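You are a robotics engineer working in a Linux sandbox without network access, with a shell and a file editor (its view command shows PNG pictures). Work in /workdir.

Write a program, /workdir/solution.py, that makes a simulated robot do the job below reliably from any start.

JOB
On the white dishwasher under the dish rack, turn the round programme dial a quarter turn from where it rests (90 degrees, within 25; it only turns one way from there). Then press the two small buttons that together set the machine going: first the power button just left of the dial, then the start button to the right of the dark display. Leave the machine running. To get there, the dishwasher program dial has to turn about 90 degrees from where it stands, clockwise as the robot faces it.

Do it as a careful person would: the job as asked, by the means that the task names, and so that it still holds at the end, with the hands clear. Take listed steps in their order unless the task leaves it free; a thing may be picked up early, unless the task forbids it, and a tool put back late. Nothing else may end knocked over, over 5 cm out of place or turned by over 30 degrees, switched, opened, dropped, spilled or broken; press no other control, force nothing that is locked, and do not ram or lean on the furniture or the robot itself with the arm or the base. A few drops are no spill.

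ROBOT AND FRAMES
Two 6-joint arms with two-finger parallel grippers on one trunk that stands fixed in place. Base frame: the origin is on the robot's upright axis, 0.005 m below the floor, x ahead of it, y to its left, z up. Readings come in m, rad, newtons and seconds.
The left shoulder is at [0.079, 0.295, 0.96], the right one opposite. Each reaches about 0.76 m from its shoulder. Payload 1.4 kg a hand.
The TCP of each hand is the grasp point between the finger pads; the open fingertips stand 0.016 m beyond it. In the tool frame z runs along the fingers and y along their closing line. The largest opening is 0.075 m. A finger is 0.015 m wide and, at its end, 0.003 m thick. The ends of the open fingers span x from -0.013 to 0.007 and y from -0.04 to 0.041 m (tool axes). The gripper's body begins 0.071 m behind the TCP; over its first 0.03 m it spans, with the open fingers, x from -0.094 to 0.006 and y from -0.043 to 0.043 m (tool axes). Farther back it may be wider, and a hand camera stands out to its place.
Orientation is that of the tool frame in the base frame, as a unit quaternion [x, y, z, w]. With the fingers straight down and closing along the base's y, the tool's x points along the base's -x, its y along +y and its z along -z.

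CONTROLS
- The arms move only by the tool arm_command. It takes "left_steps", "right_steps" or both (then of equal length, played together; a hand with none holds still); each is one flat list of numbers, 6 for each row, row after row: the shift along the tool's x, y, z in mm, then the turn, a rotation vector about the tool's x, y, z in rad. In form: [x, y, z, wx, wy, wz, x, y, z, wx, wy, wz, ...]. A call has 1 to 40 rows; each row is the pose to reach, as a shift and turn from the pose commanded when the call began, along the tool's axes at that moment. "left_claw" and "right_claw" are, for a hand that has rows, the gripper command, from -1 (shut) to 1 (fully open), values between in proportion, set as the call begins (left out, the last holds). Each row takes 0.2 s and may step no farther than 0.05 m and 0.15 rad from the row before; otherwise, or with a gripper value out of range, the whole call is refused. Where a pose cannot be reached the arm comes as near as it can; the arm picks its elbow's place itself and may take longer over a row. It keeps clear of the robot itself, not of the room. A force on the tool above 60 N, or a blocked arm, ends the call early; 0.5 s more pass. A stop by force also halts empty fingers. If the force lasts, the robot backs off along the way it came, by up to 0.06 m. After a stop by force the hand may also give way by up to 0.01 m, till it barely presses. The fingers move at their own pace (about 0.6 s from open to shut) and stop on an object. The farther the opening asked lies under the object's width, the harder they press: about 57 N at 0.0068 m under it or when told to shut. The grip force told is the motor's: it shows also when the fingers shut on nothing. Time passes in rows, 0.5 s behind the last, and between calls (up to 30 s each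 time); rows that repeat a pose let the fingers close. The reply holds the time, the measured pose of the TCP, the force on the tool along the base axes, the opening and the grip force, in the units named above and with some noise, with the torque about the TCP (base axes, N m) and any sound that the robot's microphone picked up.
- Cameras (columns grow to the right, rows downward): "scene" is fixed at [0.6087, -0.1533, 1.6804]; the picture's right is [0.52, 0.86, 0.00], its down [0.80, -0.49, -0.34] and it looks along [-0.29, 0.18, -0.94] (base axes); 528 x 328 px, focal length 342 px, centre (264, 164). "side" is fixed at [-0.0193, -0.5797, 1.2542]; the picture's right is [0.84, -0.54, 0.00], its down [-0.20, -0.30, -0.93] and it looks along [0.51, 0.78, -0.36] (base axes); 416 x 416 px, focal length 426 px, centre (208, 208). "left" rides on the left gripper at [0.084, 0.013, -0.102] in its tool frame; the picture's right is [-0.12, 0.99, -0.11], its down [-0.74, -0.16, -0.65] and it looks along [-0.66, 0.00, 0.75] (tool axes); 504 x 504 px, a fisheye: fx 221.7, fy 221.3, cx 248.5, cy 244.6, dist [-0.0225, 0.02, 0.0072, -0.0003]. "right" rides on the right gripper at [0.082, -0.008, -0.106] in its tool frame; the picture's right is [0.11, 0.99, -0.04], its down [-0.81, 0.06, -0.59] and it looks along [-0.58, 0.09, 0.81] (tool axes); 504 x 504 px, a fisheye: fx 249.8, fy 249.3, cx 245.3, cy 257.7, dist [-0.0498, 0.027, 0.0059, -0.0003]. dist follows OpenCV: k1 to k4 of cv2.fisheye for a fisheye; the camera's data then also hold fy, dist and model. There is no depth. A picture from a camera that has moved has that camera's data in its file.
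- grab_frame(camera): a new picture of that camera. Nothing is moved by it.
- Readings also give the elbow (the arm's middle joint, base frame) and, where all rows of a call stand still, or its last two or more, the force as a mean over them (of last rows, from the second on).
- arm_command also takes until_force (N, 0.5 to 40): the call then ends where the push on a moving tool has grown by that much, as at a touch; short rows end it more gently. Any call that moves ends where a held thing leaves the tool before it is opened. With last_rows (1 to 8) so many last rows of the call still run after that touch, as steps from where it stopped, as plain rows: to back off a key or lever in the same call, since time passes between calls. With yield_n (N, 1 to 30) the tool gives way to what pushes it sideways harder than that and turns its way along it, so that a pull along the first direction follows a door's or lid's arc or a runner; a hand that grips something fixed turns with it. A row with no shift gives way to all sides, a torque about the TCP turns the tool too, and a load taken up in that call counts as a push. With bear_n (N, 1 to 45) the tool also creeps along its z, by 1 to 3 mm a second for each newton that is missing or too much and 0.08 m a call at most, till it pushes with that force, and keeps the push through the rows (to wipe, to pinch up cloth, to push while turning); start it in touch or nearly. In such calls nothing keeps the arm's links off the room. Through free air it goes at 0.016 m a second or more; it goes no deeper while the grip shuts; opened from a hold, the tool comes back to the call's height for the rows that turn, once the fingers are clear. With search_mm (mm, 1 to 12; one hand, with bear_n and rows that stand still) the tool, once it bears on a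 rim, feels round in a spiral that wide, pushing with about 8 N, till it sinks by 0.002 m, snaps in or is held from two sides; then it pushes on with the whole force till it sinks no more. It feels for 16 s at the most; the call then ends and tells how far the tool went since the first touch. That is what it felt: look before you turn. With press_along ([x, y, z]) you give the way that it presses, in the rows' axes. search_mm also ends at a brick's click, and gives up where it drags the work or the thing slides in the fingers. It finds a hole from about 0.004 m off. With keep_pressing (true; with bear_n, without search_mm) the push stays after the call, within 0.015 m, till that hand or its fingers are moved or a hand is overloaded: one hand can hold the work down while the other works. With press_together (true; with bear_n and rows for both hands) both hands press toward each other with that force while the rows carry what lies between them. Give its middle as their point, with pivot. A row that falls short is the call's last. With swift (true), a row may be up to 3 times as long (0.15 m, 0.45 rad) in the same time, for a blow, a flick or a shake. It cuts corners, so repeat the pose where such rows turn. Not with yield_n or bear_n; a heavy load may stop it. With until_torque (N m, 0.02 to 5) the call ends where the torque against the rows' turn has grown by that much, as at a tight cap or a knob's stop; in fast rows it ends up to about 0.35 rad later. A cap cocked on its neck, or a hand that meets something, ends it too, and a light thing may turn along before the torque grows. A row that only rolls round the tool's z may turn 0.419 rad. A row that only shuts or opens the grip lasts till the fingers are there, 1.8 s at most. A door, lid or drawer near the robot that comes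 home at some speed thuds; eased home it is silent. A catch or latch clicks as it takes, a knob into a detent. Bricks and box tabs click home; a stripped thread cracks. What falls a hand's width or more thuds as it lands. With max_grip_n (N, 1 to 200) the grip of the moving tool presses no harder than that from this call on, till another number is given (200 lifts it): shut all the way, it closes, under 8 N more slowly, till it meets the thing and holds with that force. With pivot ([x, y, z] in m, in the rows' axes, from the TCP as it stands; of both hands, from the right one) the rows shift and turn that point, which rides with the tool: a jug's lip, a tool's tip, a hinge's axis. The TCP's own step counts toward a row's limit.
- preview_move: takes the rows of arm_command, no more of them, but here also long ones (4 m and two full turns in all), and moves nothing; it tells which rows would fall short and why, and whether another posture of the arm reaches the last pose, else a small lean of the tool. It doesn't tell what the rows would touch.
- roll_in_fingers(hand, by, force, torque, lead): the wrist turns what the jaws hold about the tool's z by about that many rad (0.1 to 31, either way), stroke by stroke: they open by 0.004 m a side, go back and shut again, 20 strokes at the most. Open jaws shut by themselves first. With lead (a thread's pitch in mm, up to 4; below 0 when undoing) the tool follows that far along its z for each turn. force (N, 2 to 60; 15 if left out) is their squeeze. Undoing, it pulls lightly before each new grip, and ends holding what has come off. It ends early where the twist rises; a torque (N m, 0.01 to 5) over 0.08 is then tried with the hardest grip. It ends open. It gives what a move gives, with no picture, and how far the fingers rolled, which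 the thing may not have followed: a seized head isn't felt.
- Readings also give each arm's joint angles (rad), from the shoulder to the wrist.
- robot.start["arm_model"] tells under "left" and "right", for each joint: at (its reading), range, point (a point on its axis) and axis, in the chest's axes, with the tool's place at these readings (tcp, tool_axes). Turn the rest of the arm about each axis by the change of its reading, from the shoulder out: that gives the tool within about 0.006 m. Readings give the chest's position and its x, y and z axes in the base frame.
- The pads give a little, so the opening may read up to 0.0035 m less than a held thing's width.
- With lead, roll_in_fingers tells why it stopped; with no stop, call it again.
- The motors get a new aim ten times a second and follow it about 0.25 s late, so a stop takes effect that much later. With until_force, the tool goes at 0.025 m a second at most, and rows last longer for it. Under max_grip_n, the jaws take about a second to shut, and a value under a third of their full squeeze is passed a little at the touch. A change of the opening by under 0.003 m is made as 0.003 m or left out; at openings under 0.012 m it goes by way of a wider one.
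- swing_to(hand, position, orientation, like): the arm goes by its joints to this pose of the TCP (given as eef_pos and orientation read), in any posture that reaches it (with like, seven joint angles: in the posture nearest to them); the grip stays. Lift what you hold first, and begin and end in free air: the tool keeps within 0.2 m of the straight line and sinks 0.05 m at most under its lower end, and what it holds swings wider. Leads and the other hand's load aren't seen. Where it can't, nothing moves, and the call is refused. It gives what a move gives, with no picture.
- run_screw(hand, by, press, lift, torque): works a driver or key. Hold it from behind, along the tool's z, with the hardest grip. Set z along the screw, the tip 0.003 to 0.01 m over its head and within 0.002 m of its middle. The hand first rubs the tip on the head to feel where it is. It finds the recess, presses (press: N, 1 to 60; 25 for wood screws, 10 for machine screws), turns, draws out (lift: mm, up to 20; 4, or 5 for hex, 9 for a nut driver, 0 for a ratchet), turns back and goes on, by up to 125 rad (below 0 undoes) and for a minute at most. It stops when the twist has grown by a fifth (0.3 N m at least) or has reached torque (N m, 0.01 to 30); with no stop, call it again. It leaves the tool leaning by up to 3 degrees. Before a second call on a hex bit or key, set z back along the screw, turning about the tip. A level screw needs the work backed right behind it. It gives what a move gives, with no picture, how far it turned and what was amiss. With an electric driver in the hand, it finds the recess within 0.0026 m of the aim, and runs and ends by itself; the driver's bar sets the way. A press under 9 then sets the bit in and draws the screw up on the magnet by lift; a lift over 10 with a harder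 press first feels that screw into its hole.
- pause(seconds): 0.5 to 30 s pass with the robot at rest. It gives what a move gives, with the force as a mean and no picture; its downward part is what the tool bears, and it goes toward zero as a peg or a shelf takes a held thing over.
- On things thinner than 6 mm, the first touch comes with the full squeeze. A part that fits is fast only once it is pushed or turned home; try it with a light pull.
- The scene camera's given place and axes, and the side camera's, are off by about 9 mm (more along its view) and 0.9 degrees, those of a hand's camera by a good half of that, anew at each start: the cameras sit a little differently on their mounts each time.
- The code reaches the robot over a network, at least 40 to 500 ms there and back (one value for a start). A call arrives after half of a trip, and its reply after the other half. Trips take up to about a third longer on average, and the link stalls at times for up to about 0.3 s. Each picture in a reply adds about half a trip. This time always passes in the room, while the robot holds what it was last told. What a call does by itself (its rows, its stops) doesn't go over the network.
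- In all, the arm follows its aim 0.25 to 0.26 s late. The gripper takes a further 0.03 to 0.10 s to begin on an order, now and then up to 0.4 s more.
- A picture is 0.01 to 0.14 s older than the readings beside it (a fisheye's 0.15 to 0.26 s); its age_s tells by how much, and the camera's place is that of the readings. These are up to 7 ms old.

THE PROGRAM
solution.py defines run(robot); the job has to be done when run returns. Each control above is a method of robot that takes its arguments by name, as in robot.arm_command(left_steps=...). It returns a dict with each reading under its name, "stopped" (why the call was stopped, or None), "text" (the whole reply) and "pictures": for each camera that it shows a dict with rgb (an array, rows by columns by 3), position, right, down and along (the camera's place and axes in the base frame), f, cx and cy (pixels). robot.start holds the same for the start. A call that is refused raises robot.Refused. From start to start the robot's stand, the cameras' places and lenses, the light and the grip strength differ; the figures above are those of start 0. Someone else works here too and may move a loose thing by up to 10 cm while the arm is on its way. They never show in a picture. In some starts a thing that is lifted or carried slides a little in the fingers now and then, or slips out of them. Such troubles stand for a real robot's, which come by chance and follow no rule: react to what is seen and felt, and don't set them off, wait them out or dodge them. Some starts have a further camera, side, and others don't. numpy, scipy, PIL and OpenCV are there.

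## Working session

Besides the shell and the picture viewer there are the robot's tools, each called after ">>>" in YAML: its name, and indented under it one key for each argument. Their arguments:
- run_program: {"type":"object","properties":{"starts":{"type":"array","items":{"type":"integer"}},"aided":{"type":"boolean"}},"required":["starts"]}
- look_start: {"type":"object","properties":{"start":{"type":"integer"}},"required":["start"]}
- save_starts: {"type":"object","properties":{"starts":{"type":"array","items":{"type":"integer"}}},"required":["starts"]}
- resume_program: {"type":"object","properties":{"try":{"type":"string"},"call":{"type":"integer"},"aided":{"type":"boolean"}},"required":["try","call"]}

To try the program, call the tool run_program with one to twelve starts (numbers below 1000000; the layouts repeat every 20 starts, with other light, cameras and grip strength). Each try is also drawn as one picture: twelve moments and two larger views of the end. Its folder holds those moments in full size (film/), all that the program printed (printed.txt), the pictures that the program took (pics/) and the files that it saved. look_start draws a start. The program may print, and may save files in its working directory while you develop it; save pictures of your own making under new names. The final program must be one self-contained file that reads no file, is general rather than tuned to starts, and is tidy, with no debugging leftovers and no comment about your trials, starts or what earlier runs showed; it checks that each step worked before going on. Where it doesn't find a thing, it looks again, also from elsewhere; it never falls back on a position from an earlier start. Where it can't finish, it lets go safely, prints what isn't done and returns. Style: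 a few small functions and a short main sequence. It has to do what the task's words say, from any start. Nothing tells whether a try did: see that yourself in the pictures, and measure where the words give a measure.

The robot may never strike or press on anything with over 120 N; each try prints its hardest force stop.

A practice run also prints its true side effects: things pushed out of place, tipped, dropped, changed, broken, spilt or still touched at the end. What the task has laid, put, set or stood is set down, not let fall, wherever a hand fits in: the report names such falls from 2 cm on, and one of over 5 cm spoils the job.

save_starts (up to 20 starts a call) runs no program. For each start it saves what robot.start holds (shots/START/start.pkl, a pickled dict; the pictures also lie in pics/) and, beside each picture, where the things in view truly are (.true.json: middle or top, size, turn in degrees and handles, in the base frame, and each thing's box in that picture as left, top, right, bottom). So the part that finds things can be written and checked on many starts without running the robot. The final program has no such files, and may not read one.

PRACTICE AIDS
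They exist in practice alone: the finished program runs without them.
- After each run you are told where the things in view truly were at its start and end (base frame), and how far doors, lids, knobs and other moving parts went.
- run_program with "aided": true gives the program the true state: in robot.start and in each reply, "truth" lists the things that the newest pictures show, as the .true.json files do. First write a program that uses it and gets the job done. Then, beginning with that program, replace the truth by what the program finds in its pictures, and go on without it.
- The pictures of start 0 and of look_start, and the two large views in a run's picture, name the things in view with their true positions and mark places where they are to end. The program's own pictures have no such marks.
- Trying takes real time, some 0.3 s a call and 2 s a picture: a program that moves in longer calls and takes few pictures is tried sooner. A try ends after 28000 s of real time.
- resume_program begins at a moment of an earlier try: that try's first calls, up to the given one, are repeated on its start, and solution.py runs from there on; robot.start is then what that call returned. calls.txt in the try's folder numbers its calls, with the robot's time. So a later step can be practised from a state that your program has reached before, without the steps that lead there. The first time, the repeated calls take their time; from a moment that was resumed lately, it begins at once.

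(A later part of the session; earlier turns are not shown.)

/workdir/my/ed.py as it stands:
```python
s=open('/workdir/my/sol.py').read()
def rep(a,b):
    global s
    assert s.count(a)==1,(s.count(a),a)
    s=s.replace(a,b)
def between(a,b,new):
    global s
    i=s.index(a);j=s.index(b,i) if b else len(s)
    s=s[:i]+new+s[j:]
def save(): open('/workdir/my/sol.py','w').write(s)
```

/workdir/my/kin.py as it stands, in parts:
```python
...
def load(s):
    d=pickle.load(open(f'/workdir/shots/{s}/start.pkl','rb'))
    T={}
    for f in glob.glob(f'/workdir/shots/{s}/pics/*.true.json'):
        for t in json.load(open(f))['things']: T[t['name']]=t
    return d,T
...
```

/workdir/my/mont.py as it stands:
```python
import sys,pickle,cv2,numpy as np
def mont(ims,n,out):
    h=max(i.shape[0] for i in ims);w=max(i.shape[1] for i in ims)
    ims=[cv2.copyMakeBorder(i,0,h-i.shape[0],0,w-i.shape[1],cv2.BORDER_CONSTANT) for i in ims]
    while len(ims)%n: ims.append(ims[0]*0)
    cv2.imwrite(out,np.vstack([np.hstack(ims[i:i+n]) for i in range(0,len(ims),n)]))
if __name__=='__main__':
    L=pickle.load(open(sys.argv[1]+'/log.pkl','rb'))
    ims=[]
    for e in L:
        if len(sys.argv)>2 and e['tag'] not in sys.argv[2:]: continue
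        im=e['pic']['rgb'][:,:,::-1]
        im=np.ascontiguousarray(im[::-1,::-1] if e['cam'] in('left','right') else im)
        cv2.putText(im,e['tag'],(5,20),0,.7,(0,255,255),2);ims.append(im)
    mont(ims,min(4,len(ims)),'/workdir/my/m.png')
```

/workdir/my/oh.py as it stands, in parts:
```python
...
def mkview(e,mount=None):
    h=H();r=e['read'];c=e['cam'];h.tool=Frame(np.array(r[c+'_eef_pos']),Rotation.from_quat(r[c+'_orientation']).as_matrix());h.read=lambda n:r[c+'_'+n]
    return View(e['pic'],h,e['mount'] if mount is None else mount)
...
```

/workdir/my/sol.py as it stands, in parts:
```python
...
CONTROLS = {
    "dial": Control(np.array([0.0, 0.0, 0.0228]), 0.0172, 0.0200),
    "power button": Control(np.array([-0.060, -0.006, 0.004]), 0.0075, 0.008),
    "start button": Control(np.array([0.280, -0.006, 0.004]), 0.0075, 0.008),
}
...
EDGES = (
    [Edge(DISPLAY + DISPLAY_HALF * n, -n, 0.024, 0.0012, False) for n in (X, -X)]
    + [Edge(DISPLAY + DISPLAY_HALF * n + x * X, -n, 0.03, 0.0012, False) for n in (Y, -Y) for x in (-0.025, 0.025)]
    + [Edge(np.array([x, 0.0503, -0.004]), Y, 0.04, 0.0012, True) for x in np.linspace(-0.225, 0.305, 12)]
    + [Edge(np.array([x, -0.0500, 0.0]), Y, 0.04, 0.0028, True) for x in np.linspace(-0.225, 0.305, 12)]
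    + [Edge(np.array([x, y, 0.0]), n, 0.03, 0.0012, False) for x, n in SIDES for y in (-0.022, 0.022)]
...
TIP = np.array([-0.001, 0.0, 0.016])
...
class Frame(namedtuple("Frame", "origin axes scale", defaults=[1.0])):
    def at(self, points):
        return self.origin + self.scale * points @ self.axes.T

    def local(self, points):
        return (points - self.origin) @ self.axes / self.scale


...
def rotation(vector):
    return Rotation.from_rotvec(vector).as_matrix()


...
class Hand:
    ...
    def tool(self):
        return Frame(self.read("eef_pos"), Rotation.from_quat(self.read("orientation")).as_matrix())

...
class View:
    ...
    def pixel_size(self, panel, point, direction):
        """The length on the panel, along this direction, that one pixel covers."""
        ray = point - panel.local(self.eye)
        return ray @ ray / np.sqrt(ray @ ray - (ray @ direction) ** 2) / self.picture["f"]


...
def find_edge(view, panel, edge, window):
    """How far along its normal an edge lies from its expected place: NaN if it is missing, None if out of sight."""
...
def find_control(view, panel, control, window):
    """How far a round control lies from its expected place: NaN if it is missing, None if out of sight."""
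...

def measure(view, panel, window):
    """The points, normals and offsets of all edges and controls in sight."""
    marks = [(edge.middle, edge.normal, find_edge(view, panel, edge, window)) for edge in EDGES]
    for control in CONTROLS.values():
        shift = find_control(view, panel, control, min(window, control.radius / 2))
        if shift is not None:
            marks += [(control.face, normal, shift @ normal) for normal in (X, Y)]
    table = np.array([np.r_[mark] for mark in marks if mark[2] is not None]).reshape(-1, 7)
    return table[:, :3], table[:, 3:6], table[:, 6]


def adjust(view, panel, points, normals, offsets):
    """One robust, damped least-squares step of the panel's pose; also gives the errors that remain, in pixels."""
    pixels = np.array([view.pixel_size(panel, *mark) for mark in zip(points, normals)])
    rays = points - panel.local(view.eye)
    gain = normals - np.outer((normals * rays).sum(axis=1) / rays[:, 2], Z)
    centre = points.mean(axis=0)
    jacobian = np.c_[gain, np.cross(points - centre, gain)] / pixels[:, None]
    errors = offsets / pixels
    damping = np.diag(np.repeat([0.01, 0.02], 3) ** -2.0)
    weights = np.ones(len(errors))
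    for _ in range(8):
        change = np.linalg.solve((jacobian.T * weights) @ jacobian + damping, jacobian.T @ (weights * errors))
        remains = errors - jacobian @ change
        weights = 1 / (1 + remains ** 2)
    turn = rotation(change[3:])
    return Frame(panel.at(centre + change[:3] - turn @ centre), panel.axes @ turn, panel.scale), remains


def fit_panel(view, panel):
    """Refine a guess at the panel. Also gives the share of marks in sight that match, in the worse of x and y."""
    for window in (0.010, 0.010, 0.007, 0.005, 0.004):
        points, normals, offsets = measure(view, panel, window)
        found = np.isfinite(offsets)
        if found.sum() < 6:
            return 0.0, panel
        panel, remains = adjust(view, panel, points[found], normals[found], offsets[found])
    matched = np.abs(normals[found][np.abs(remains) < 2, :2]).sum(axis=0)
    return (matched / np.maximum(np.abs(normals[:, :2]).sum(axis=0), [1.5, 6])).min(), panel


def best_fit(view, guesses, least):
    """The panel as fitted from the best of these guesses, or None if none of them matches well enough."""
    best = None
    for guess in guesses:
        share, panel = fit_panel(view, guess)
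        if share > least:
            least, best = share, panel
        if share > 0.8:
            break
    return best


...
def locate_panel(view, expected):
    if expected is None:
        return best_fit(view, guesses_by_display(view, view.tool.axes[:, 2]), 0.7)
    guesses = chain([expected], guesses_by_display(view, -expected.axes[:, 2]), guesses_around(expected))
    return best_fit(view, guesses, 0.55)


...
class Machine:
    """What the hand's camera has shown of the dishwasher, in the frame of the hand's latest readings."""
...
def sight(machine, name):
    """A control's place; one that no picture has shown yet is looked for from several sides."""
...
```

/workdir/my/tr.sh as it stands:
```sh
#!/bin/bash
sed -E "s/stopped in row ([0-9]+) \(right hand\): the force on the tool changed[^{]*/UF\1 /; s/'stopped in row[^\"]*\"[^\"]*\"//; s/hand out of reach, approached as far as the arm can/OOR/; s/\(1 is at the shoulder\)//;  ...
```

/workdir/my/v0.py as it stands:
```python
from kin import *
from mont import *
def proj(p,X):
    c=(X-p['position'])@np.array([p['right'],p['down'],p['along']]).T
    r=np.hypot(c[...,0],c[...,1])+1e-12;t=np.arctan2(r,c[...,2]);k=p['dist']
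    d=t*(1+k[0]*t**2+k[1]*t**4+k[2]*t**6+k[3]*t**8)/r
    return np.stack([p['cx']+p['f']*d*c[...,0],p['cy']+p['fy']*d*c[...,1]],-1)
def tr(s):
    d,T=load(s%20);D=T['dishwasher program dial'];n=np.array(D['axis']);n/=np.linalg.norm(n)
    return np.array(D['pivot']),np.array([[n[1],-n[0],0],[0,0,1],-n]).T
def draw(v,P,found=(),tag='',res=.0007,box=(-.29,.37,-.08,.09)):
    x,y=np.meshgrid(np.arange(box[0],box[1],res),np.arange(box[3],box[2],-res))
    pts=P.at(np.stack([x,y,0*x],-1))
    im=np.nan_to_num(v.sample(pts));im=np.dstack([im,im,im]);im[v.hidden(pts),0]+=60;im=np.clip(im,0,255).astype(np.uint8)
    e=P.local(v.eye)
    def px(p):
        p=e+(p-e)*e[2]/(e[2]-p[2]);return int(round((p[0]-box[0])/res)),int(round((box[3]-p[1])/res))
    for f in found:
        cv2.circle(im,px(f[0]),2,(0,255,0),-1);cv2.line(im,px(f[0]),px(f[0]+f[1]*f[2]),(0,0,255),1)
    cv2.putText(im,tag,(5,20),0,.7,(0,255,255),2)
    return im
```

View /workdir/runs/013_start8/film.png

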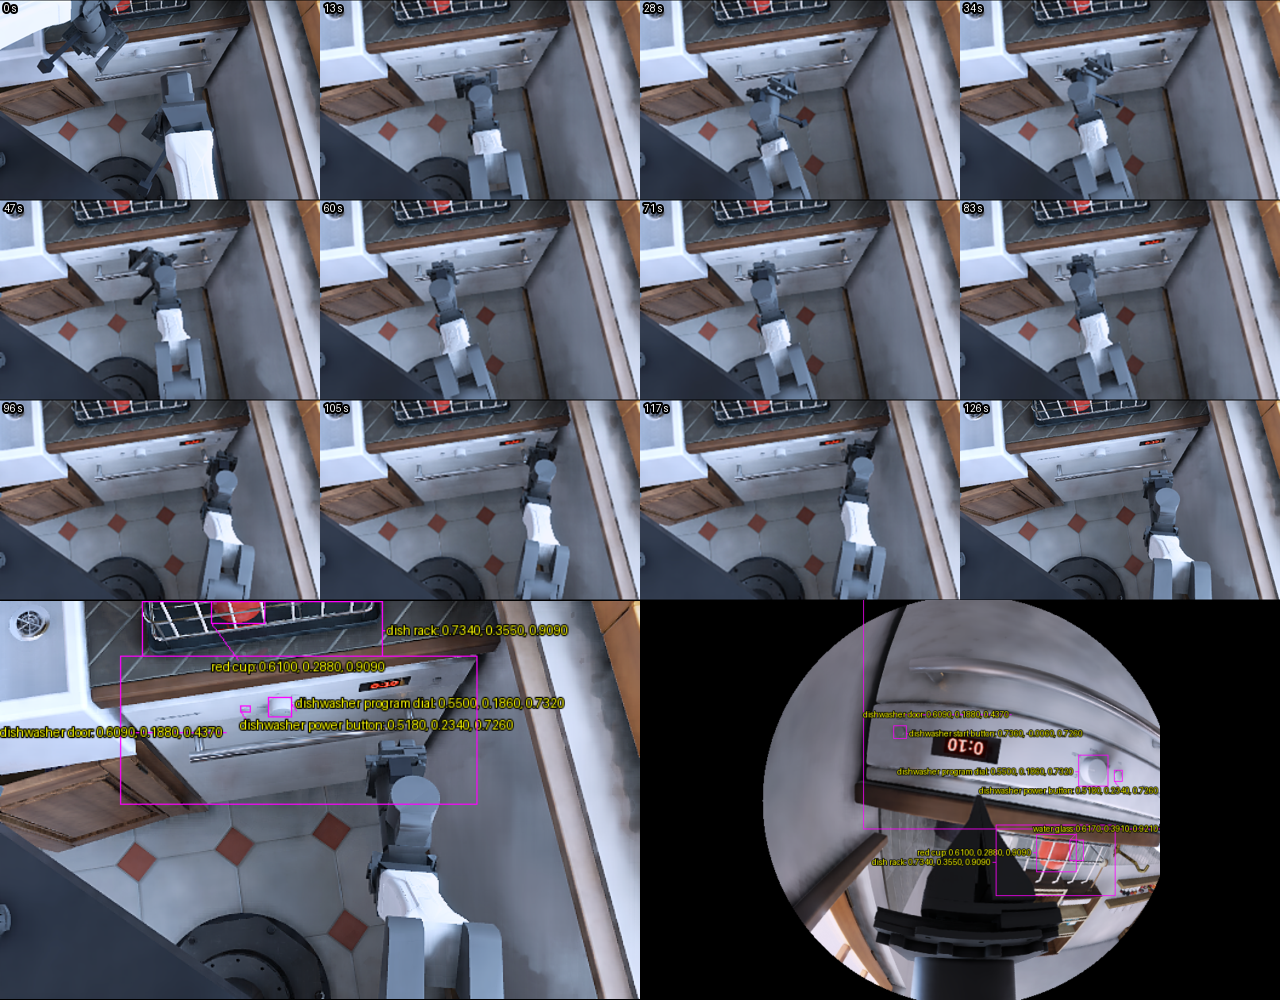

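```bash
cd /workdir/my; cat show.py; grep -h "look" ../runs/013_*/trace.txt | awk '{print $5}' | sort | uniq -c | sort -k2 | head -30; grep -n "sh 0.7" ../runs/013_*/trace.txt; python3 show.py 013_start8:25 013_start8:23
```

```text
import sys,pickle,cv2,numpy as np
from sol import *
from v0 import proj
from mont import mont
from oh import mkview
def show(run,i):
    e=pickle.load(open(f'/workdir/runs/{run}/log.pkl','rb'))[i];v=mkview(e)
    p=dict(e['pic']);p['position']=v.eye
    im=np.ascontiguousarray(p['rgb'][:,:,::-1])
    if e['panel']:
        P=Frame(*e['panel'])
        for pt,n,o in zip(*measure(v,P,.004)):
            q=proj(p,P.at(pt)).round().astype(int);bad=not abs(o)<2*v.pixel_size(P,pt,n)
            cv2.circle(im,tuple(map(int,q)),5 if bad else 2,((0,0,255) if np.isnan(o) else (255,0,255)) if bad else (0,255,0),1 if bad else -1)
    im=np.ascontiguousarray(im[::-1,::-1]);cv2.putText(im,f'{run} {i}',(5,20),0,.6,(0,255,255),2)
    return im
if __name__=='__main__':
    mont([show(a.split(':')[0],int(a.split(':')[1])) for a in sys.argv[1:]],min(4,len(sys.argv)-1),'/workdir/my/m.png')
      1 0.70/31
      1 0.75/26
      1 0.77/31
      1 0.80/25
      1 0.80/27
      2 0.80/28
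      1 0.80/31
      1 0.82/1
      2 0.83/1
      1 0.85/1
      1 0.85/7
      2 0.86/1
      1 0.86/9
      2 0.87/1
      1 0.87/6
      1 0.89/1
      1 0.90/1
      8 0.92/1
      1 0.93/1
      4 0.94/1
      1 0.95/1
     15 0.96/1
    144 1.00/1
      2 1.00/12
      2 1.00/2
      1 1.00/3
      1 1.00/4
      1 1.00/5
      1 1.00/9
../runs/013_start17/trace.txt:68:      look 18 True sh 0.77/31 4.5s at [288.7  -2.2  25.7] s 1.040 [15, 6, 2]
../runs/013_start17/trace.txt:70:      look 19 True sh 0.75/26 3.4s at [294.   -3.6  15.6] s 1.040 [15, 6, 2]
../runs/013_start8/trace.txt:81:      look 25 True sh 0.70/31 3.4s at [270.7   0.3  11.7] s 0.961 [21, 7, 3]
```

```bash
cd /workdir/my; python3 show.py 013_start8:25 013_start8:23 013_start17:19; grep -n "sh 0.80" ../runs/013_*/trace.txt
```

```text
../runs/013_start10/trace.txt:65:      look 18 True sh 0.80/31 3.8s at [271.   -4.1  13.2] s 0.970 [14, 5, 2]
../runs/013_start25/trace.txt:59:      look 15 True sh 0.80/25 4.5s at [267.9  19.   58.2] s 0.971 [14, 4, 2]
../runs/013_start27/trace.txt:62:      look 15 True sh 0.80/28 5.0s at [281.2  11.8  55.9] s 1.061 [14, 7, 2]
../runs/013_start27/trace.txt:68:      look 18 True sh 0.80/28 4.6s at [298.7  -4.2  14.4] s 1.061 [14, 7, 3]
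../runs/013_start27/trace.txt:77:      look 22 True sh 0.80/27 3.1s at [294.5  -4.1  13.5] s 1.061 [14, 7, 4]
```

View /workdir/my/m.png

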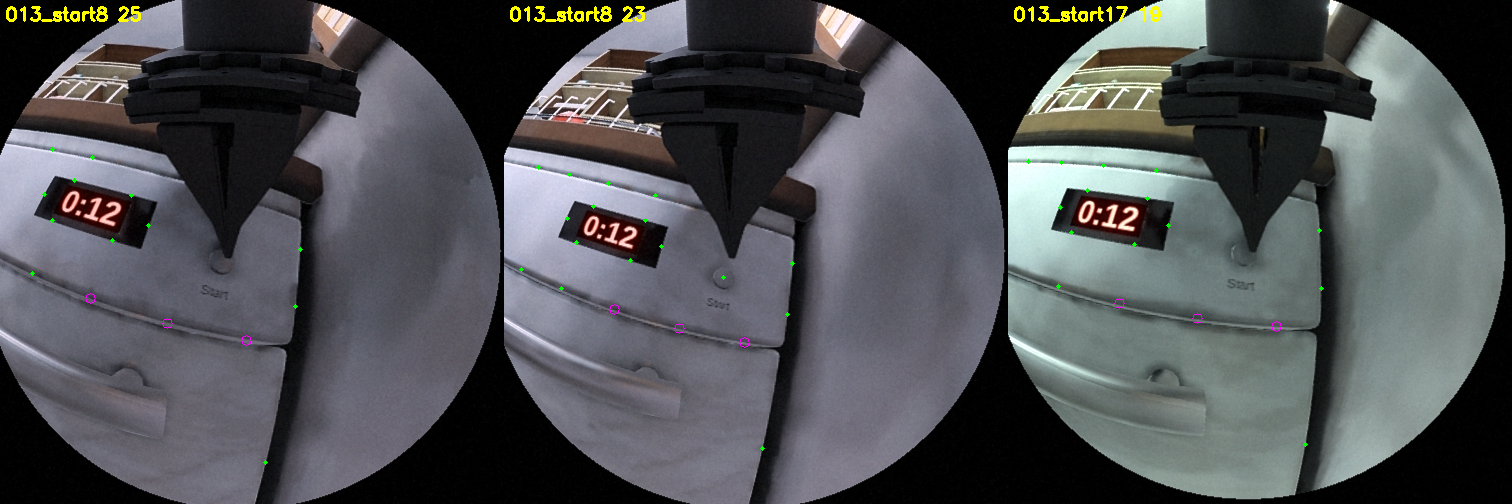

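```bash
cd /workdir/my; cp sol.py sol_v2.py; cat oh.py | head -40; python3 - <<'EOF'
from ed import *
between("def measure(view","def best_fit(",'''def measure(view, panel, window):
    """The points, normals, offsets and likely errors of all edges and controls in sight."""
    marks = [(edge.middle, edge.normal, find_edge(view, panel, edge, window), 0.4 * edge.blur) for edge in EDGES]
    for control in CONTROLS.values():
        shift = find_control(view, panel, control, min(window, control.radius / 2))
        if shift is not None:
            marks += [(control.face, normal, shift @ normal, 0.0) for normal in (X, Y)]
    table = np.array([np.r_[point, normal, offset, max(error, view.pixel_size(panel, point, normal))]
                      for point, normal, offset, error in marks if offset is not None]).reshape(-1, 8)
    return table[:, :3], table[:, 3:6], table[:, 6], table[:, 7]


def adjust(view, panel, points, normals, offsets, errors):
    """One robust, damped least-squares step of the panel's pose; also gives what remains, in likely errors."""
    rays = points - panel.local(view.eye)
    gain = normals - np.outer((normals * rays).sum(axis=1) / rays[:, 2], Z)
    centre = points.mean(axis=0)
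    jacobian = np.c_[gain, np.cross(points - centre, gain)] / errors[:, None]
    wanted = offsets / errors
    damping = np.diag(np.repeat([0.01, 0.02], 3) ** -2.0)
    weights = np.ones(len(wanted))
    for _ in range(8):
        change = np.linalg.solve((jacobian.T * weights) @ jacobian + damping, jacobian.T @ (weights * wanted))
        remains = wanted - jacobian @ change
        weights = 1 / (1 + remains ** 2)
    turn = rotation(change[3:])
    return Frame(panel.at(centre + change[:3] - turn @ centre), panel.axes @ turn, panel.scale), remains


def fit_panel(view, panel):
    """Refine a guess at the panel. Also gives the share of marks in sight that match, in the worse of x and y."""
    for window in (0.010, 0.010, 0.007, 0.005, 0.004):
        points, normals, offsets, errors = measure(view, panel, window)
        found = np.isfinite(offsets)
        if found.sum() < 6:
            return 0.0, panel
        panel, remains = adjust(view, panel, points[found], normals[found], offsets[found], errors[found])
    matched = np.abs(normals[found][np.abs(remains) < 2, :2]).sum(axis=0)
    return (matched / np.maximum(np.abs(normals[:, :2]).sum(axis=0), [1.5, 6])).min(), panel


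''')
save()
EOF
nproc
```

```text
import pickle,cv2,numpy as np
from sol import *
from v0 import proj
from mont import mont
class H: pass
def mkview(e,mount=None):
    h=H();r=e['read'];c=e['cam'];h.tool=Frame(np.array(r[c+'_eef_pos']),Rotation.from_quat(r[c+'_orientation']).as_matrix());h.read=lambda n:r[c+'_'+n]
    return View(e['pic'],h,e['mount'] if mount is None else mount)
if __name__=='__main__':
    import matplotlib;matplotlib.use('Agg');import matplotlib.pyplot as plt
    fig,ax=plt.subplots(1,2,figsize=(16,8))
    for k,run in enumerate(('007_start1','008_start18')):
        L=pickle.load(open(f'/workdir/runs/{run}/log.pkl','rb'))
        for i in (1,2,3,5,13,14,19):
            v=mkview(L[i]);P=Frame(*L[i]['panel']);e=P.local(v.eye)
            ys=np.arange(.04,.16,.0004);best=None
            pts=grid(ys[:,None]*Y,line(X,-.2,.3,.004))+.01*Z
            rgb=[np.where(v.hidden(P.at(pts)),np.nan,v.sample(P.at(pts),v.rgb[...,c])) for c in (0,2)]
            brown=np.nanmedian((rgb[0]-rgb[1])/(rgb[0]+rgb[1]+10),axis=1);g=np.nanmedian(rgb[0],axis=1)
            d=np.abs(np.gradient(ndimage.gaussian_filter1d(np.log(g+20),2)))
            for j in range(1,len(ys)-1):
                if d[j]>=d[j-1] and d[j]>d[j+1] and d[j]>.012:
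                    zz=np.array([-.03,.05]);ax[k].plot(zz,e[1]+(ys[j]-e[1])*(zz-e[2])/(.01-e[2]),c='C%d'%(i%10),lw=min(3,d[j]*30))
        ax[k].grid();ax[k].set_ylim(.04,.14)
    plt.savefig('m.png')
2
```

```bash
cd /workdir/my; sed -i 's/for pt,n,o in zip(\*measure(v,P,.004)):/for pt,n,o,er in zip(*measure(v,P,.004)):/; s/2\*v.pixel_size(P,pt,n)/2*er/' show.py
cat > refit.py <<'EOF'
import sys,glob,pickle,numpy as np,sol
from sol import *
from oh import mkview
from multiprocessing import Pool
np.set_printoptions(precision=1,suppress=True,linewidth=200)
def one(run):
    L=pickle.load(open(run+'/log.pkl','rb'));prev=None;out=[]
    SH=[];f0=sol.fit_panel
    def f(*a):
        o=f0(*a);SH.append(o[0]);return o
    sol.fit_panel=f
    for i,e in enumerate(L):
        if not e.get('panel'):continue
        v=mkview(e);P=Frame(*e['panel']);SH.clear()
        q=locate_panel(v,prev)
        if q is None: out.append((run,i,0,len(SH),None));continue
        Q=Frame(v.eye-P.scale*q.axes@q.local(v.eye),q.axes,P.scale)
        t=v.tool.at(TIP)
        out.append((run,i,max(SH),len(SH),(Q.local(t)-P.local(t))*1000,P.local(t)*1000))
        prev=Q
    sol.fit_panel=f0
    return out
if __name__=='__main__':
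    runs=sorted(sum((glob.glob('/workdir/runs/'+a+'*') for a in sys.argv[1:]),[]))
    R=sum(Pool(2).map(one,runs),[])
    for r in R:
        if r[2]<.85 or r[3]>1 or np.abs(r[4]).max()>1.0: print(r[0][-12:],r[1],'%.2f'%r[2],*r[3:])
    print(len(R),np.mean([r[2] for r in R]))
EOF
OMP_NUM_THREADS=1 python3 refit.py 012 013
```

```text
/012_start12 1 0.97 4 [0. 0. 0.] [ 47.3 175.7 367.7]
/012_start12 14 1.00 2 [-0.1 -0.   0. ] [157.7  56.2  77.4]
/012_start12 15 1.00 3 [-0.4  0.1  0.3] [  5.9  26.2 178.5]
/012_start12 19 0.83 1 [-0.1  0.3 -0.3] [260.1  -1.4  51.9]
/012_start18 1 1.00 6 [0. 0. 0.] [ 57.5 143.3 340.8]
/012_start18 15 1.00 2 [-0.   0.  -0.1] [-13.7  43.1 170.9]
/012_start18 20 1.00 1 [ 0.2  1.2 -1.3] [268.1   0.4  28.6]
/012_start52 1 1.00 3 [0. 0. 0.] [ 51.2 169.  362.4]
/012_start52 14 1.00 5 [ 0.1  0.  -0.1] [156.2  52.4  79.2]
/012_start52 15 0.89 3 [ 0.1 -0.1 -0.1] [ 14.2  33.9 162. ]
/012_start52 20 1.00 1 [ 0.3  1.1 -1. ] [269.9  -0.2  27.5]
s/012_start6 18 0.92 1 [-0.2  1.  -0.5] [279.8  -3.6  12. ]
/012_start64 19 1.00 2 [-0.  -0.1  0. ] [161.5  34.  121.1]
s/012_start9 1 0.85 1 [0. 0. 0.] [ 22.2  84.8 275.4]
s/012_start9 10 0.83 1 [-0.2  0.   0. ] [-58.9   8.7  54.9]
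/013_start13 14 1.00 4 [-0.  -0.1  0.1] [151.1  50.3  78.2]
/013_start14 15 1.00 11 [-0.3 -0.2  0.3] [272.7  23.2  53.3]
/013_start14 19 1.00 2 [ 0.1  0.3 -0. ] [152.6  34.  109.5]
/013_start16 3 1.00 2 [ 0.1  0.  -0.1] [38.8  2.1 80.5]
/013_start16 18 1.00 1 [ 0.  -1.1  0.3] [280.3  -3.2  11.2]
/013_start17 7 1.00 1 [-1.3  0.5 -0.2] [ 1.  -3.4 59.9]
/013_start17 15 1.00 5 [-0.1 -0.  -0. ] [155.3  20.2  78.3]
/013_start17 18 0.85 1 [-0.3 -0.1  0.2] [277.6  -2.1  24.7]
/013_start17 19 0.83 1 [-0.1  0.3 -0.2] [282.7  -3.5  15. ]
/013_start25 14 1.00 2 [ 0.  0. -0.] [151.   50.2  89.6]
/013_start27 18 0.92 1 [-0.2  1.4 -0.7] [281.6  -4.   13.6]
/013_start27 22 0.92 1 [-0.2  1.2 -0.7] [277.7  -3.8  12.7]
/013_start31 1 1.00 3 [0. 0. 0.] [ 84.5 180.2 359.1]
s/013_start8 25 0.80 32 [ 0.8  0.2 -1. ] [281.8   0.3  12.2]
325 0.983149619005453
```

```bash
cd /workdir/my; cat > fault.py <<'EOF'

# ---------------------------------------------------------------- fault injection (development)
_N = dict(look=0, twist=0, press={})
_look1, _twist1, _line1 = Machine.look, twist_dial, plan_press
def _flook(self):
    _N['look'] += 1
    ok = _look1(self)
    if _N['look'] <= 4:
        print('lookout', _N['look'], ok, end='; ')
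        self.panel = None; self.viewpoints.clear()
        return False
    return ok
Machine.look = _flook
def twist_dial(machine, angle, pitch):
    _N['twist'] += 1
    return _twist1(machine, angle * 0.5 if _N['twist'] == 1 else angle * 1.6 if _N['twist'] == 2 else angle, pitch)
_press1 = press
def press(machine, name):
    global plan_press
    n = _N['press'][name] = _N['press'].get(name, 0) + 1
    if n == 1:
        plan_press = lambda *a: (lambda p: p._replace(spot=p.spot - 0.02 * X))(_line1(*a))
    _press1(machine, name)
    plan_press = _line1
EOF
cd /workdir; cat my/sol.py my/dbg.py my/fault.py > solution.py; python3 -c "import solution"
```

```text
(no output)
```

>>> run_program:
  starts: [2,19,18]

```text
start 2: the program ran to its end; ended at 25 s after 12 calls; force stops 0; side effects: none; picture: runs/014_start2/film.png
truly, at the start (base frame, m): dishwasher program dial middle [0.543, 0.092, 0.728], turned to 0.0 degrees (shut 0.0, open 240.0); dishwasher power button middle [0.513, 0.139, 0.722], slid to -0.0 (shut 0.0, open 0.002); red cup middle [0.605, 0.189, 0.9], turned -140.0 degrees; water glass middle [0.614, 0.288, 0.911], turned -140.0 degrees; water glass middle [0.681, 0.345, 0.911], turned -140.0 degrees; dish rack middle [0.727, 0.251, 0.9], turned -140.0 degrees
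truly, at the end (base frame, m): dishwasher program dial middle [0.543, 0.092, 0.728], turned to 0.0 degrees (shut 0.0, open 240.0); dishwasher power button middle [0.513, 0.139, 0.722], slid to -0.0 (shut 0.0, open 0.002); dishwasher start button middle [0.717, -0.1, 0.722], slid to -0.0 (shut 0.0, open 0.002); red cup middle [0.605, 0.189, 0.9], turned -140.0 degrees; water glass middle [0.614, 0.288, 0.911], turned -140.0 degrees
truly, parts that move: dishwasher program dial turns from 0 (shut) to 240 (open) degrees: 0 at the start, 0 to 0 on the way, 0 at the end; dishwasher power button slides from 0 (shut) to 2 (open) mm: -0 at the start, -0 to -0 on the way, -0 at the end; dishwasher start button slides from 0 (shut) to 2 (open) mm: -0 at the start, -0 to -0 on the way, -0 at the end
lookout 1 True; lookout 2 True; lookout 3 True; lookout 4 True; Not done: turn the dial, press the power button, press the start button. Reason: the dishwasher's panel was not found
moves 7 pics 6 failed looks 1 clicks [] maxF 4 min share 0.62 right relines 0 creeps 0 OOR 0

start 19: the program ran to its end; ended at 27 s after 12 calls; force stops 0; side effects: none; picture: runs/014_start19/film.png
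truly, at the start (base frame, m): dishwasher program dial middle [0.509, 0.116, 0.753], turned to 0.0 degrees (shut 0.0, open 240.0); dishwasher power button middle [0.479, 0.166, 0.747], slid to -0.0 (shut 0.0, open 0.002); dishwasher start button middle [0.686, -0.085, 0.747], slid to -0.0 (shut 0.0, open 0.002); red cup middle [0.574, 0.215, 0.93], turned -141.0 degrees; water glass middle [0.585, 0.318, 0.942], turned -141.0 degrees; dish rack middle [0.701, 0.277, 0.931], turned -141.0 degrees; water glass middle [0.656, 0.375, 0.942], turned -141.0 degrees
truly, at the end (base frame, m): dishwasher program dial middle [0.509, 0.116, 0.753], turned to 0.0 degrees (shut 0.0, open 240.0); dishwasher power button middle [0.479, 0.166, 0.747], slid to -0.0 (shut 0.0, open 0.002); dishwasher start button middle [0.686, -0.085, 0.747], slid to -0.0 (shut 0.0, open 0.002); red cup middle [0.574, 0.215, 0.93], turned -141.0 degrees; water glass middle [0.585, 0.318, 0.942], turned -141.0 degrees
truly, parts that move: dishwasher program dial turns from 0 (shut) to 240 (open) degrees: 0 at the start, 0 to 0 on the way, 0 at the end; dishwasher power button slides from 0 (shut) to 2 (open) mm: -0 at the start, -0 to -0 on the way, -0 at the end; dishwasher start button slides from 0 (shut) to 2 (open) mm: -0 at the start, -0 to -0 on the way, -0 at the end
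lookout 1 True; lookout 2 True; lookout 3 True; lookout 4 True; Not done: turn the dial, press the power button, press the start button. Reason: the dishwasher's panel was not found
moves 7 pics 6 failed looks 1 clicks [] maxF 4 min share 0.69 right relines 0 creeps 0 OOR 0

start 18: the program ran to its end; ended at 245 s after 192 calls; force stops 0; side effects: none; picture: runs/014_start18/film.png
truly, at the start (base frame, m): dishwasher program dial middle [0.495, 0.247, 0.743], turned to 0.0 degrees (shut 0.0, open 240.0); dishwasher power button middle [0.455, 0.29, 0.737], slid to -0.0 (shut 0.0, open 0.002); dishwasher start button middle [0.712, 0.088, 0.737], slid to -0.0 (shut 0.0, open 0.002); red cup middle [0.538, 0.359, 0.921], turned -128.0 degrees; water glass middle [0.527, 0.462, 0.933], turned -128.0 degrees; dish rack middle [0.649, 0.447, 0.922], turned -128.0 degrees; water glass middle [0.583, 0.534, 0.933], turned -128.0 degrees
truly, at the end (base frame, m): dishwasher program dial middle [0.495, 0.247, 0.743], turned to 93.0 degrees (shut 0.0, open 240.0); dishwasher power button middle [0.455, 0.29, 0.737], slid to -0.0 (shut 0.0, open 0.002); dishwasher start button middle [0.712, 0.088, 0.737], slid to -0.0 (shut 0.0, open 0.002); red cup middle [0.538, 0.359, 0.921], turned -128.0 degrees; dishwasher door middle [0.553, 0.259, 0.445], turned to -0.0 degrees (shut 0.0, open 88.0); dish rack middle [0.649, 0.447, 0.922], turned -128.0 degrees; water glass middle [0.527, 0.462, 0.933], turned -128.0 degrees
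truly, parts that move: dishwasher program dial turns from 0 (shut) to 240 (open) degrees: 0 at the start, 0 to 121.2 on the way, 93 at the end; dishwasher power button slides from 0 (shut) to 2 (open) mm: -0 at the start, -0 to 1.9 on the way, -0 at the end; dishwasher start button slides from 0 (shut) to 2 (open) mm: -0 at the start, -0 to 1.6 on the way, -0 at the end; dishwasher door turns from 0 (shut) to 88 (open) degrees: -0 at the start, -0 to 0.1 on the way, -0 at the end
lookout 1 True; lookout 2 True; lookout 3 True; lookout 4 False; moves 134 pics 52 failed looks 1 clicks [('twist_dial', 67.9), ('creep', 140.4), ('creep', 231.8)] maxF 43 min share 0.33 left relines 0 creeps 63 OOR 0
```

```bash
cd /workdir; my/tr.sh runs/014_start18 | cut -c1-150 | grep -E "creep|pointer|lit_dig|back_off" | sed 's/press\///g' | awk 'NR%1==0' | cut -c1-125 | sed -n 1,100p
```

```text
 == pointer_angle 6.2482787221397
 49.4 twist_dial/twist_dial/back_off cmd [-0. 12. 37.5] err [ -2.1 -13. 3.7] at [-2.9 -4.4 48.8] F [-0.6 -3.8 -5.5] w 0.075 j
 == pointer_angle 0.6632251157578453
 70.9 twist_dial/twist_dial/back_off cmd [-0. 12. 37.3] err [ -2.8 -14.2 2.8] at [-5.1 -5. 47.9] F [ 0.1 -2.6 -5.2] w 0.075 j
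 == pointer_angle 2.0245819323134224
 90.3 twist_dial/twist_dial/back_off cmd [-0. 12. 36.7] err [ 1.5 -16.9 3. ] at [ 1.2 -4.9 48.1] F [-1.3 -3.8 -5.3] w 0.075 j
 == pointer_angle 1.5009831567151235
108.0 creep cmd [ 0.6 -0. -1.2] err [ 0.1 0. -0.7] at [-77.8 -4.3 11.8] F [ 1.9 5.3 10. ] w 0.0 j [ 1.18 -0.79] 
108.9 creep cmd [ 0.1 -0. -1.2] err [-0.3 0.3 1.1] at [-77.9 -4. 11.7] F [1.2 4.2 5.2] w 0.0 j [ 1.18 -0.79] 
109.7 creep cmd [ 0.2 -0.2 -1.2] err [-0. -0.4 -0.6] at [-77.7 -4.6 9.9] F [0.4 4.8 6.3] w 0.0 j [ 1.17 -0.78] 
110.5 creep cmd [ 0.1 0.2 -1.2] err [-0.3 -0.7 0.2] at [-77.9 -5.2 9. ] F [ 2. 6.6 11. ] w 0.0 j [ 1.15 -0.77] 
111.4 creep cmd [ 0.2 0.5 -1.2] err [ 0.6 0.7 -0.9] at [-77.1 -3.9 6.9] F [-0.1 2.5 4.3] w 0.0 j [ 1.14 -0.77] 
112.2 creep cmd [-0.3 -0.3 -1.2] err [ 0.6 0.3 -0.2] at [-76.7 -3.9 5.6] F [-0.3 1.1 -1.7] w 0.0 j [ 1.13 -0.76] 
113.1 creep cmd [-0.5 -0.2 -1.2] err [-0.5 -0.4 1.1] at [-77.8 -4.6 5.5] F [1.5 4.2 7.7] w 0.0 j [ 1.13 -0.75] 
113.9 creep cmd [ 0.1 0.2 -1.2] err [ 0. 0.6 -0.2] at [-77.6 -3.8 4.1] F [1.5 4.1 7.3] w 0.0 j [ 1.12 -0.75] 
114.9 creep cmd [ 0. -0.3 -1.2] err [-0.4 -0.4 0.2] at [-78. -4.6 3.2] F [ 2.8 9.9 19.4] w 0.0 j [ 1.11 -0.74] 
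115.7 creep cmd [ 0.3 0.2 -1.2] err [0.2 0. 1. ] at [-77.5 -4.4 3. ] F [ 2.3 8.2 17.3] w 0.0 j [ 1.11 -0.74] 
116.5 creep cmd [-0. 0.1 -1.2] err [ 0.3 -0.1 0.8] at [-77.2 -4.5 2.7] F [ 2.3 12.5 24.7] w 0.0 j [ 1.1 -0.74] 
117.4 creep cmd [-0.2 0.1 -1.2] err [0.1 0. 1.1] at [-77.3 -4.4 2.7] F [ 2.6 10.2 23.4] w 0.0 j [ 1.1 -0.74] 
118.2 creep cmd [-0.2 0. -1.2] err [ 0.1 -0.1 1.1] at [-77.4 -4.6 2.6] F [ 3.3 13.1 27.5] w 0.0 j [ 1.1 -0.73] 
119.1 creep cmd [-0.1 0.1 -1.2] err [-0. -0.5 1. ] at [-77.4 -5. 2.5] F [ 4.1 19.5 38.2] w 0.0 j [ 1.09 -0.72] 
120.9 back_off cmd [ 0. 12. 67.5] err [ 4.1 -18.1 -1.5] at [-73.6 -11.3 68.6] F [-0.6 -2.8 -4. ] w 0.0 j [ 1.55 -1. ] 
 == lit_digits 0.0
135.3 creep cmd [ 0.2 -0.1 -1.1] err [-0.6 -0.1 -0.7] at [-58.7 -4.1 11.2] F [1.6 5.8 9. ] w 0.0 j [ 1.2 -0.8] 
136.1 creep cmd [ 0.4 0. -1.1] err [-0.4 0.7 -0.3] at [-58.7 -3.4 9.7] F [1.1 2.6 6.5] w 0.0 j [ 1.19 -0.8 ] 
137.0 creep cmd [ 0.4 -0.4 -1.1] err [-0.5 -0.5 -0. ] at [-58.8 -4.3 8.5] F [1.6 2.6 6.7] w 0.0 j [ 1.18 -0.79] 
137.8 creep cmd [ 0.5 0.1 -1.1] err [ 0.5 0.4 -0.1] at [-57.8 -3.7 7.3] F [0.5 3.7 5.8] w 0.0 j [ 1.17 -0.78] 
138.6 creep cmd [-0.1 -0.2 -1.1] err [ 0.4 -0.4 0.3] at [-57.5 -4.3 6.4] F [1.5 5.7 9.5] w 0.0 j [ 1.16 -0.78] 
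139.5 creep cmd [-0.3 0.2 -1.1] err [-0.3 -0.4 0.7] at [-58. -4.5 5.9] F [1.9 3.7 8.3] w 0.0 j [ 1.16 -0.77] 
140.4 creep cmd [ 0. 0.3 -1.1] err [-0.1 -0.2 0.3] at [-58.1 -4.5 5.1] F [ 1.6 4.6 10.7] w 0.0 j [ 1.15 -0.76] {'heard': 'cli
141.2 creep cmd [ 0.1 0.3 -1.1] err [-0.1 -0.3 0.5] at [-58.1 -4.6 4.5] F [ 2. 5.5 11.7] w 0.0 j [ 1.14 -0.76] 
142.1 creep cmd [ 0.1 0.3 -1.1] err [ 0.3 -0.3 0.7] at [-57.7 -4.6 4. ] F [ 1.5 6.2 12. ] w 0.0 j [ 1.14 -0.76] 
142.9 creep cmd [-0.2 0.3 -1.1] err [ 0. -0.4 0.8] at [-57.8 -4.7 3.6] F [ 1.3 7.7 14.4] w 0.0 j [ 1.14 -0.75] 
144.8 back_off cmd [ 0. 12. 66.4] err [ 2. -16.3 1.6] at [-55.9 -9.4 71.7] F [ 0.1 -3.5 -4.1] w 0.0 j [ 1.59 -1.01] 
 == lit_digits 0.2948
174.0 creep cmd [-0.1 0.5 -3. ] err [-0.4 -0.6 -0.9] at [247. -1.4 10.2] F [-4.7 2.7 0.6] w 0.0 j [ 1.04 -0.64] 
174.8 creep cmd [ 0.2 0.6 -3. ] err [-0.2 -0.4 0.5] at [247. -1.2 7.7] F [-7.2 4.5 1.6] w 0.0 j [ 1.03 -0.64] 
175.7 creep cmd [ 0.2 0.5 -3. ] err [ 0. -0.3 -0.1] at [247.1 -1. 4.6] F [-6.1 3.6 1.2] w 0.0 j [ 1.03 -0.64] 
176.5 creep cmd [ 0.1 0.4 -3. ] err [ 0.5 -0.5 0.1] at [247.8 -1.2 1.7] F [-10.1 5.5 1.9] w 0.0 j [ 1.03 -0.65] 
177.4 creep cmd [-0.3 0.5 -3. ] err [ 0.6 -0.3 1.8] at [248.1 -1. 0.6] F [-1.3 0.7 1.8] w 0.0 j [ 1.03 -0.65] 
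178.2 creep cmd [-0.5 0.4 -3. ] err [ 0.6 -0.8 2.8] at [248.2 -1.4 0.4] F [-7.9 3.8 2.1] w 0.0 j [ 1.02 -0.64] 
179.0 creep cmd [-0.6 0.6 -3. ] err [ 1.1 -0.8 2.7] at [248.7 -1.6 0.1] F [-8.6 4.4 2.9] w 0.0 j [ 1.01 -0.64] 
179.9 creep cmd [-0.9 0.7 -3. ] err [ 0.8 -0.8 2.8] at [248.7 -1.7 -0.1] F [-7.9 5. 4.3] w 0.0 j [ 1.01 -0.64] 
180.7 creep cmd [-0.9 0.8 -3. ] err [ 1. -0.4 2.6] at [248.9 -1.3 -0.5] F [-0.2 0.7 3.3] w 0.0 j [ 1.01 -0.64] 
181.6 creep cmd [-1. 0.5 -3. ] err [ 1. -0.4 2.7] at [248.9 -1.2 -0.8] F [-0.6 2.1 3.8] w 0.0 j [ 1.01 -0.64] 
182.4 creep cmd [-1. 0.5 -3. ] err [ 0.9 -0.6 2.7] at [248.8 -1.3 -1.1] F [3.2 0.8 4. ] w 0.0 j [ 1.02 -0.65] 
183.4 creep cmd [-0.9 0.5 -3. ] err [ 1.1 -0.5 2.7] at [249. -1.3 -1.4] F [ 6.4 -2.7 4.7] w 0.0 j [ 1.02 -0.66] 
184.2 creep cmd [-1.1 0.5 -3. ] err [ 1. -1. 2.9] at [248.9 -1.8 -1.6] F [-0.1 0. 5.2] w 0.0 j [ 1.02 -0.66] 
185.1 creep cmd [-1. 0.8 -3. ] err [ 0.8 -1.1 2.7] at [248.7 -2.1 -1.9] F [-6.2 1.9 6.3] w 0.0 j [ 1.02 -0.66] 
186.0 creep cmd [-0.9 1. -3. ] err [ 1. -0.8 2.9] at [248.8 -1.9 -2. ] F [-5.9 1.7 7.4] w 0.0 j [ 1.02 -0.65] 
186.8 creep cmd [-0.9 0.9 -3. ] err [ 1.1 -0.4 2.9] at [248.9 -1.5 -2.2] F [-0.9 -0.9 6.8] w 0.0 j [ 1.01 -0.64] 
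187.6 creep cmd [-1. 0.7 -3. ] err [ 0.9 -0.9 2.8] at [248.9 -1.7 -2.4] F [-4.6 2. 8.4] w 0.0 j [ 1.01 -0.63] 
188.5 creep cmd [-1. 0.8 -3. ] err [ 0.9 -0.4 2.7] at [248.7 -1.3 -2.7] F [ 2.9 -2.8 7.2] w 0.0 j [ 1.01 -0.63] 
189.3 creep cmd [-0.9 0.5 -3. ] err [ 0.4 -1. 2.8] at [248.2 -1.7 -2.9] F [-1.8 0.6 9.2] w 0.0 j [ 1.01 -0.63] 
190.2 creep cmd [-0.6 0.8 -3. ] err [ 0.4 -0.9 2.6] at [248.1 -1.8 -3.3] F [-1.8 1.9 9.6] w 0.0 j [ 1.01 -0.64] 
191.0 creep cmd [-0.5 0.8 -3. ] err [ 0.4 -1.1 2.9] at [248.1 -2. -3.4] F [-6.5 3.4 10.1] w 0.0 j [ 1.02 -0.64] 
191.9 creep cmd [-0.5 1. -3. ] err [ 0.4 -0.7 2.6] at [248. -1.7 -3.8] F [-1.2 -0.4 11.3] w 0.0 j [ 1.02 -0.65] 
192.7 creep cmd [-0.4 0.8 -3. ] err [ 0.3 -1. 2.7] at [247.9 -1.9 -4.1] F [-4.7 0.9 11.9] w 0.0 j [ 1.02 -0.65] 
193.6 creep cmd [-0.4 0.9 -3. ] err [ 0.4 -1. 2.9] at [247.9 -2. -4.2] F [-7.6 2.7 12.1] w 0.0 j [ 1.02 -0.64] 
194.4 creep cmd [-0.4 1. -3. ] err [ 0.4 -0.9 2.9] at [248. -1.9 -4.3] F [-5. 0.7 14.5] w 0.0 j [ 1.02 -0.64] 
196.5 back_off cmd [ 0. 12. 74.3] err [-15.3 -1.3 -59.6] at [231. 8.8 9.5] F [ 2.4 -2.1 -1.5] w 0.0 j [ 1.06 -0.59] 
198.3 back_off cmd [ 0. 0. 60.5] err [ 0.8 -0.2 0.7] at [231.8 8.7 70.7] F [-0.1 -1.3 -1.1] w 0.0 j [ 1.06 -0.52] 
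 == lit_digits 0.2768
 == lit_digits 0.2692
 == lit_digits 0.2789
 == lit_digits 0.2688
 == lit_digits 0.283
 == lit_digits 0.2908
223.3 creep cmd [-0.1 0.1 -3. ] err [-0.5 -0.5 -0.6] at [265.9 -0.7 8.6] F [-6.5 3.1 1. ] w 0.0 j [ 0.86 -0.57] 
224.1 creep cmd [ 0.3 0.3 -3. ] err [0.3 0.6 0.8] at [266.5 0.3 6.4] F [-11.3 4.9 1.4] w 0.0 j [ 0.85 -0.57] 
224.9 creep cmd [-0.1 -0.3 -3. ] err [1.1 0.3 0.3] at [267.5 0.4 3.7] F [-6.2 3.1 0.8] w 0.0 j [ 0.84 -0.57] 
225.8 creep cmd [-0.7 -0.3 -3. ] err [0.7 0.1 2.9] at [267.6 0.2 3.6] F [-3.4 2.2 1.3] w 0.0 j [ 0.84 -0.57] 
226.7 creep cmd [-0.7 -0.2 -3. ] err [1.3 0.1 2.7] at [268.1 0.1 3.3] F [1.7 0.4 1.7] w 0.0 j [ 0.84 -0.57] 
227.6 creep cmd [-1.1 -0.2 -3. ] err [ 1. -0.6 2.5] at [268. -0.6 2.8] F [-11.9 4.8 3.4] w 0.0 j [ 0.83 -0.57] 
228.4 creep cmd [-1. 0.3 -3. ] err [ 0.9 -0. 2.8] at [268. -0.3 2.6] F [-1.1 1.1 3. ] w 0.0 j [ 0.84 -0.58] 
229.3 creep cmd [-1. 0.1 -3. ] err [ 1. -0.4 2.6] at [268. -0.6 2.3] F [-5. 3.9 2.5] w 0.0 j [ 0.84 -0.57] 
230.1 creep cmd [-1. 0.3 -3. ] err [1. 0.2 2.3] at [268. -0.1 1.6] F [ 1.5 -0.6 3. ] w 0.0 j [ 0.83 -0.57] 
231.0 creep cmd [-1. -0. -3.] err [ 0.7 -0.6 3.1] at [267.7 -0.8 1.7] F [-12.1 7. 5.2] w 0.0 j [ 0.83 -0.57] 
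231.8 creep cmd [-0.8 0.4 -3. ] err [0.7 0.5 2.1] at [267.6 0.1 0.8] F [3.1 0.3 3.9] w 0.0 j [ 0.84 -0.57] {'heard': 'click'}
232.8 creep cmd [-0.8 -0.1 -3. ] err [ 0.8 -0.2 2.5] at [267.7 -0.2 0.4] F [-1.5 2.5 5.2] w 0.0 j [ 0.84 -0.57] 
233.6 creep cmd [-0.8 0. -3. ] err [ 0.7 -0.2 2.4] at [267.6 -0.3 -0.2] F [1.8 0.9 5.8] w 0.0 j [ 0.84 -0.58] 
234.5 creep cmd [-0.8 0.1 -3. ] err [ 0.6 -0.4 2.6] at [267.5 -0.6 -0.6] F [-1.3 1.3 6.6] w 0.0 j [ 0.84 -0.58] 
236.3 back_off cmd [ 0. 12. 70.6] err [-10.2 -16. -31.1] at [256.6 -4.9 38.6] F [ 6. -3.8 -0.4] w 0.0 j [ 0.9 -0.54] 
237.8 back_off cmd [ 0. 0. 31.4] err [-0.1 0.9 0.1] at [256.5 -4. 70.1] F [ 6.6 -4.6 -0.3] w 0.0 j [ 0.91 -0.5 ] 
 == lit_digits 0.2914
 == lit_digits 0.2783
 == lit_digits 0.3183
```

```bash
cd /workdir; python3 my/mont.py runs/014_start2 1 2 3 4 5
```

```text
(no output)
```

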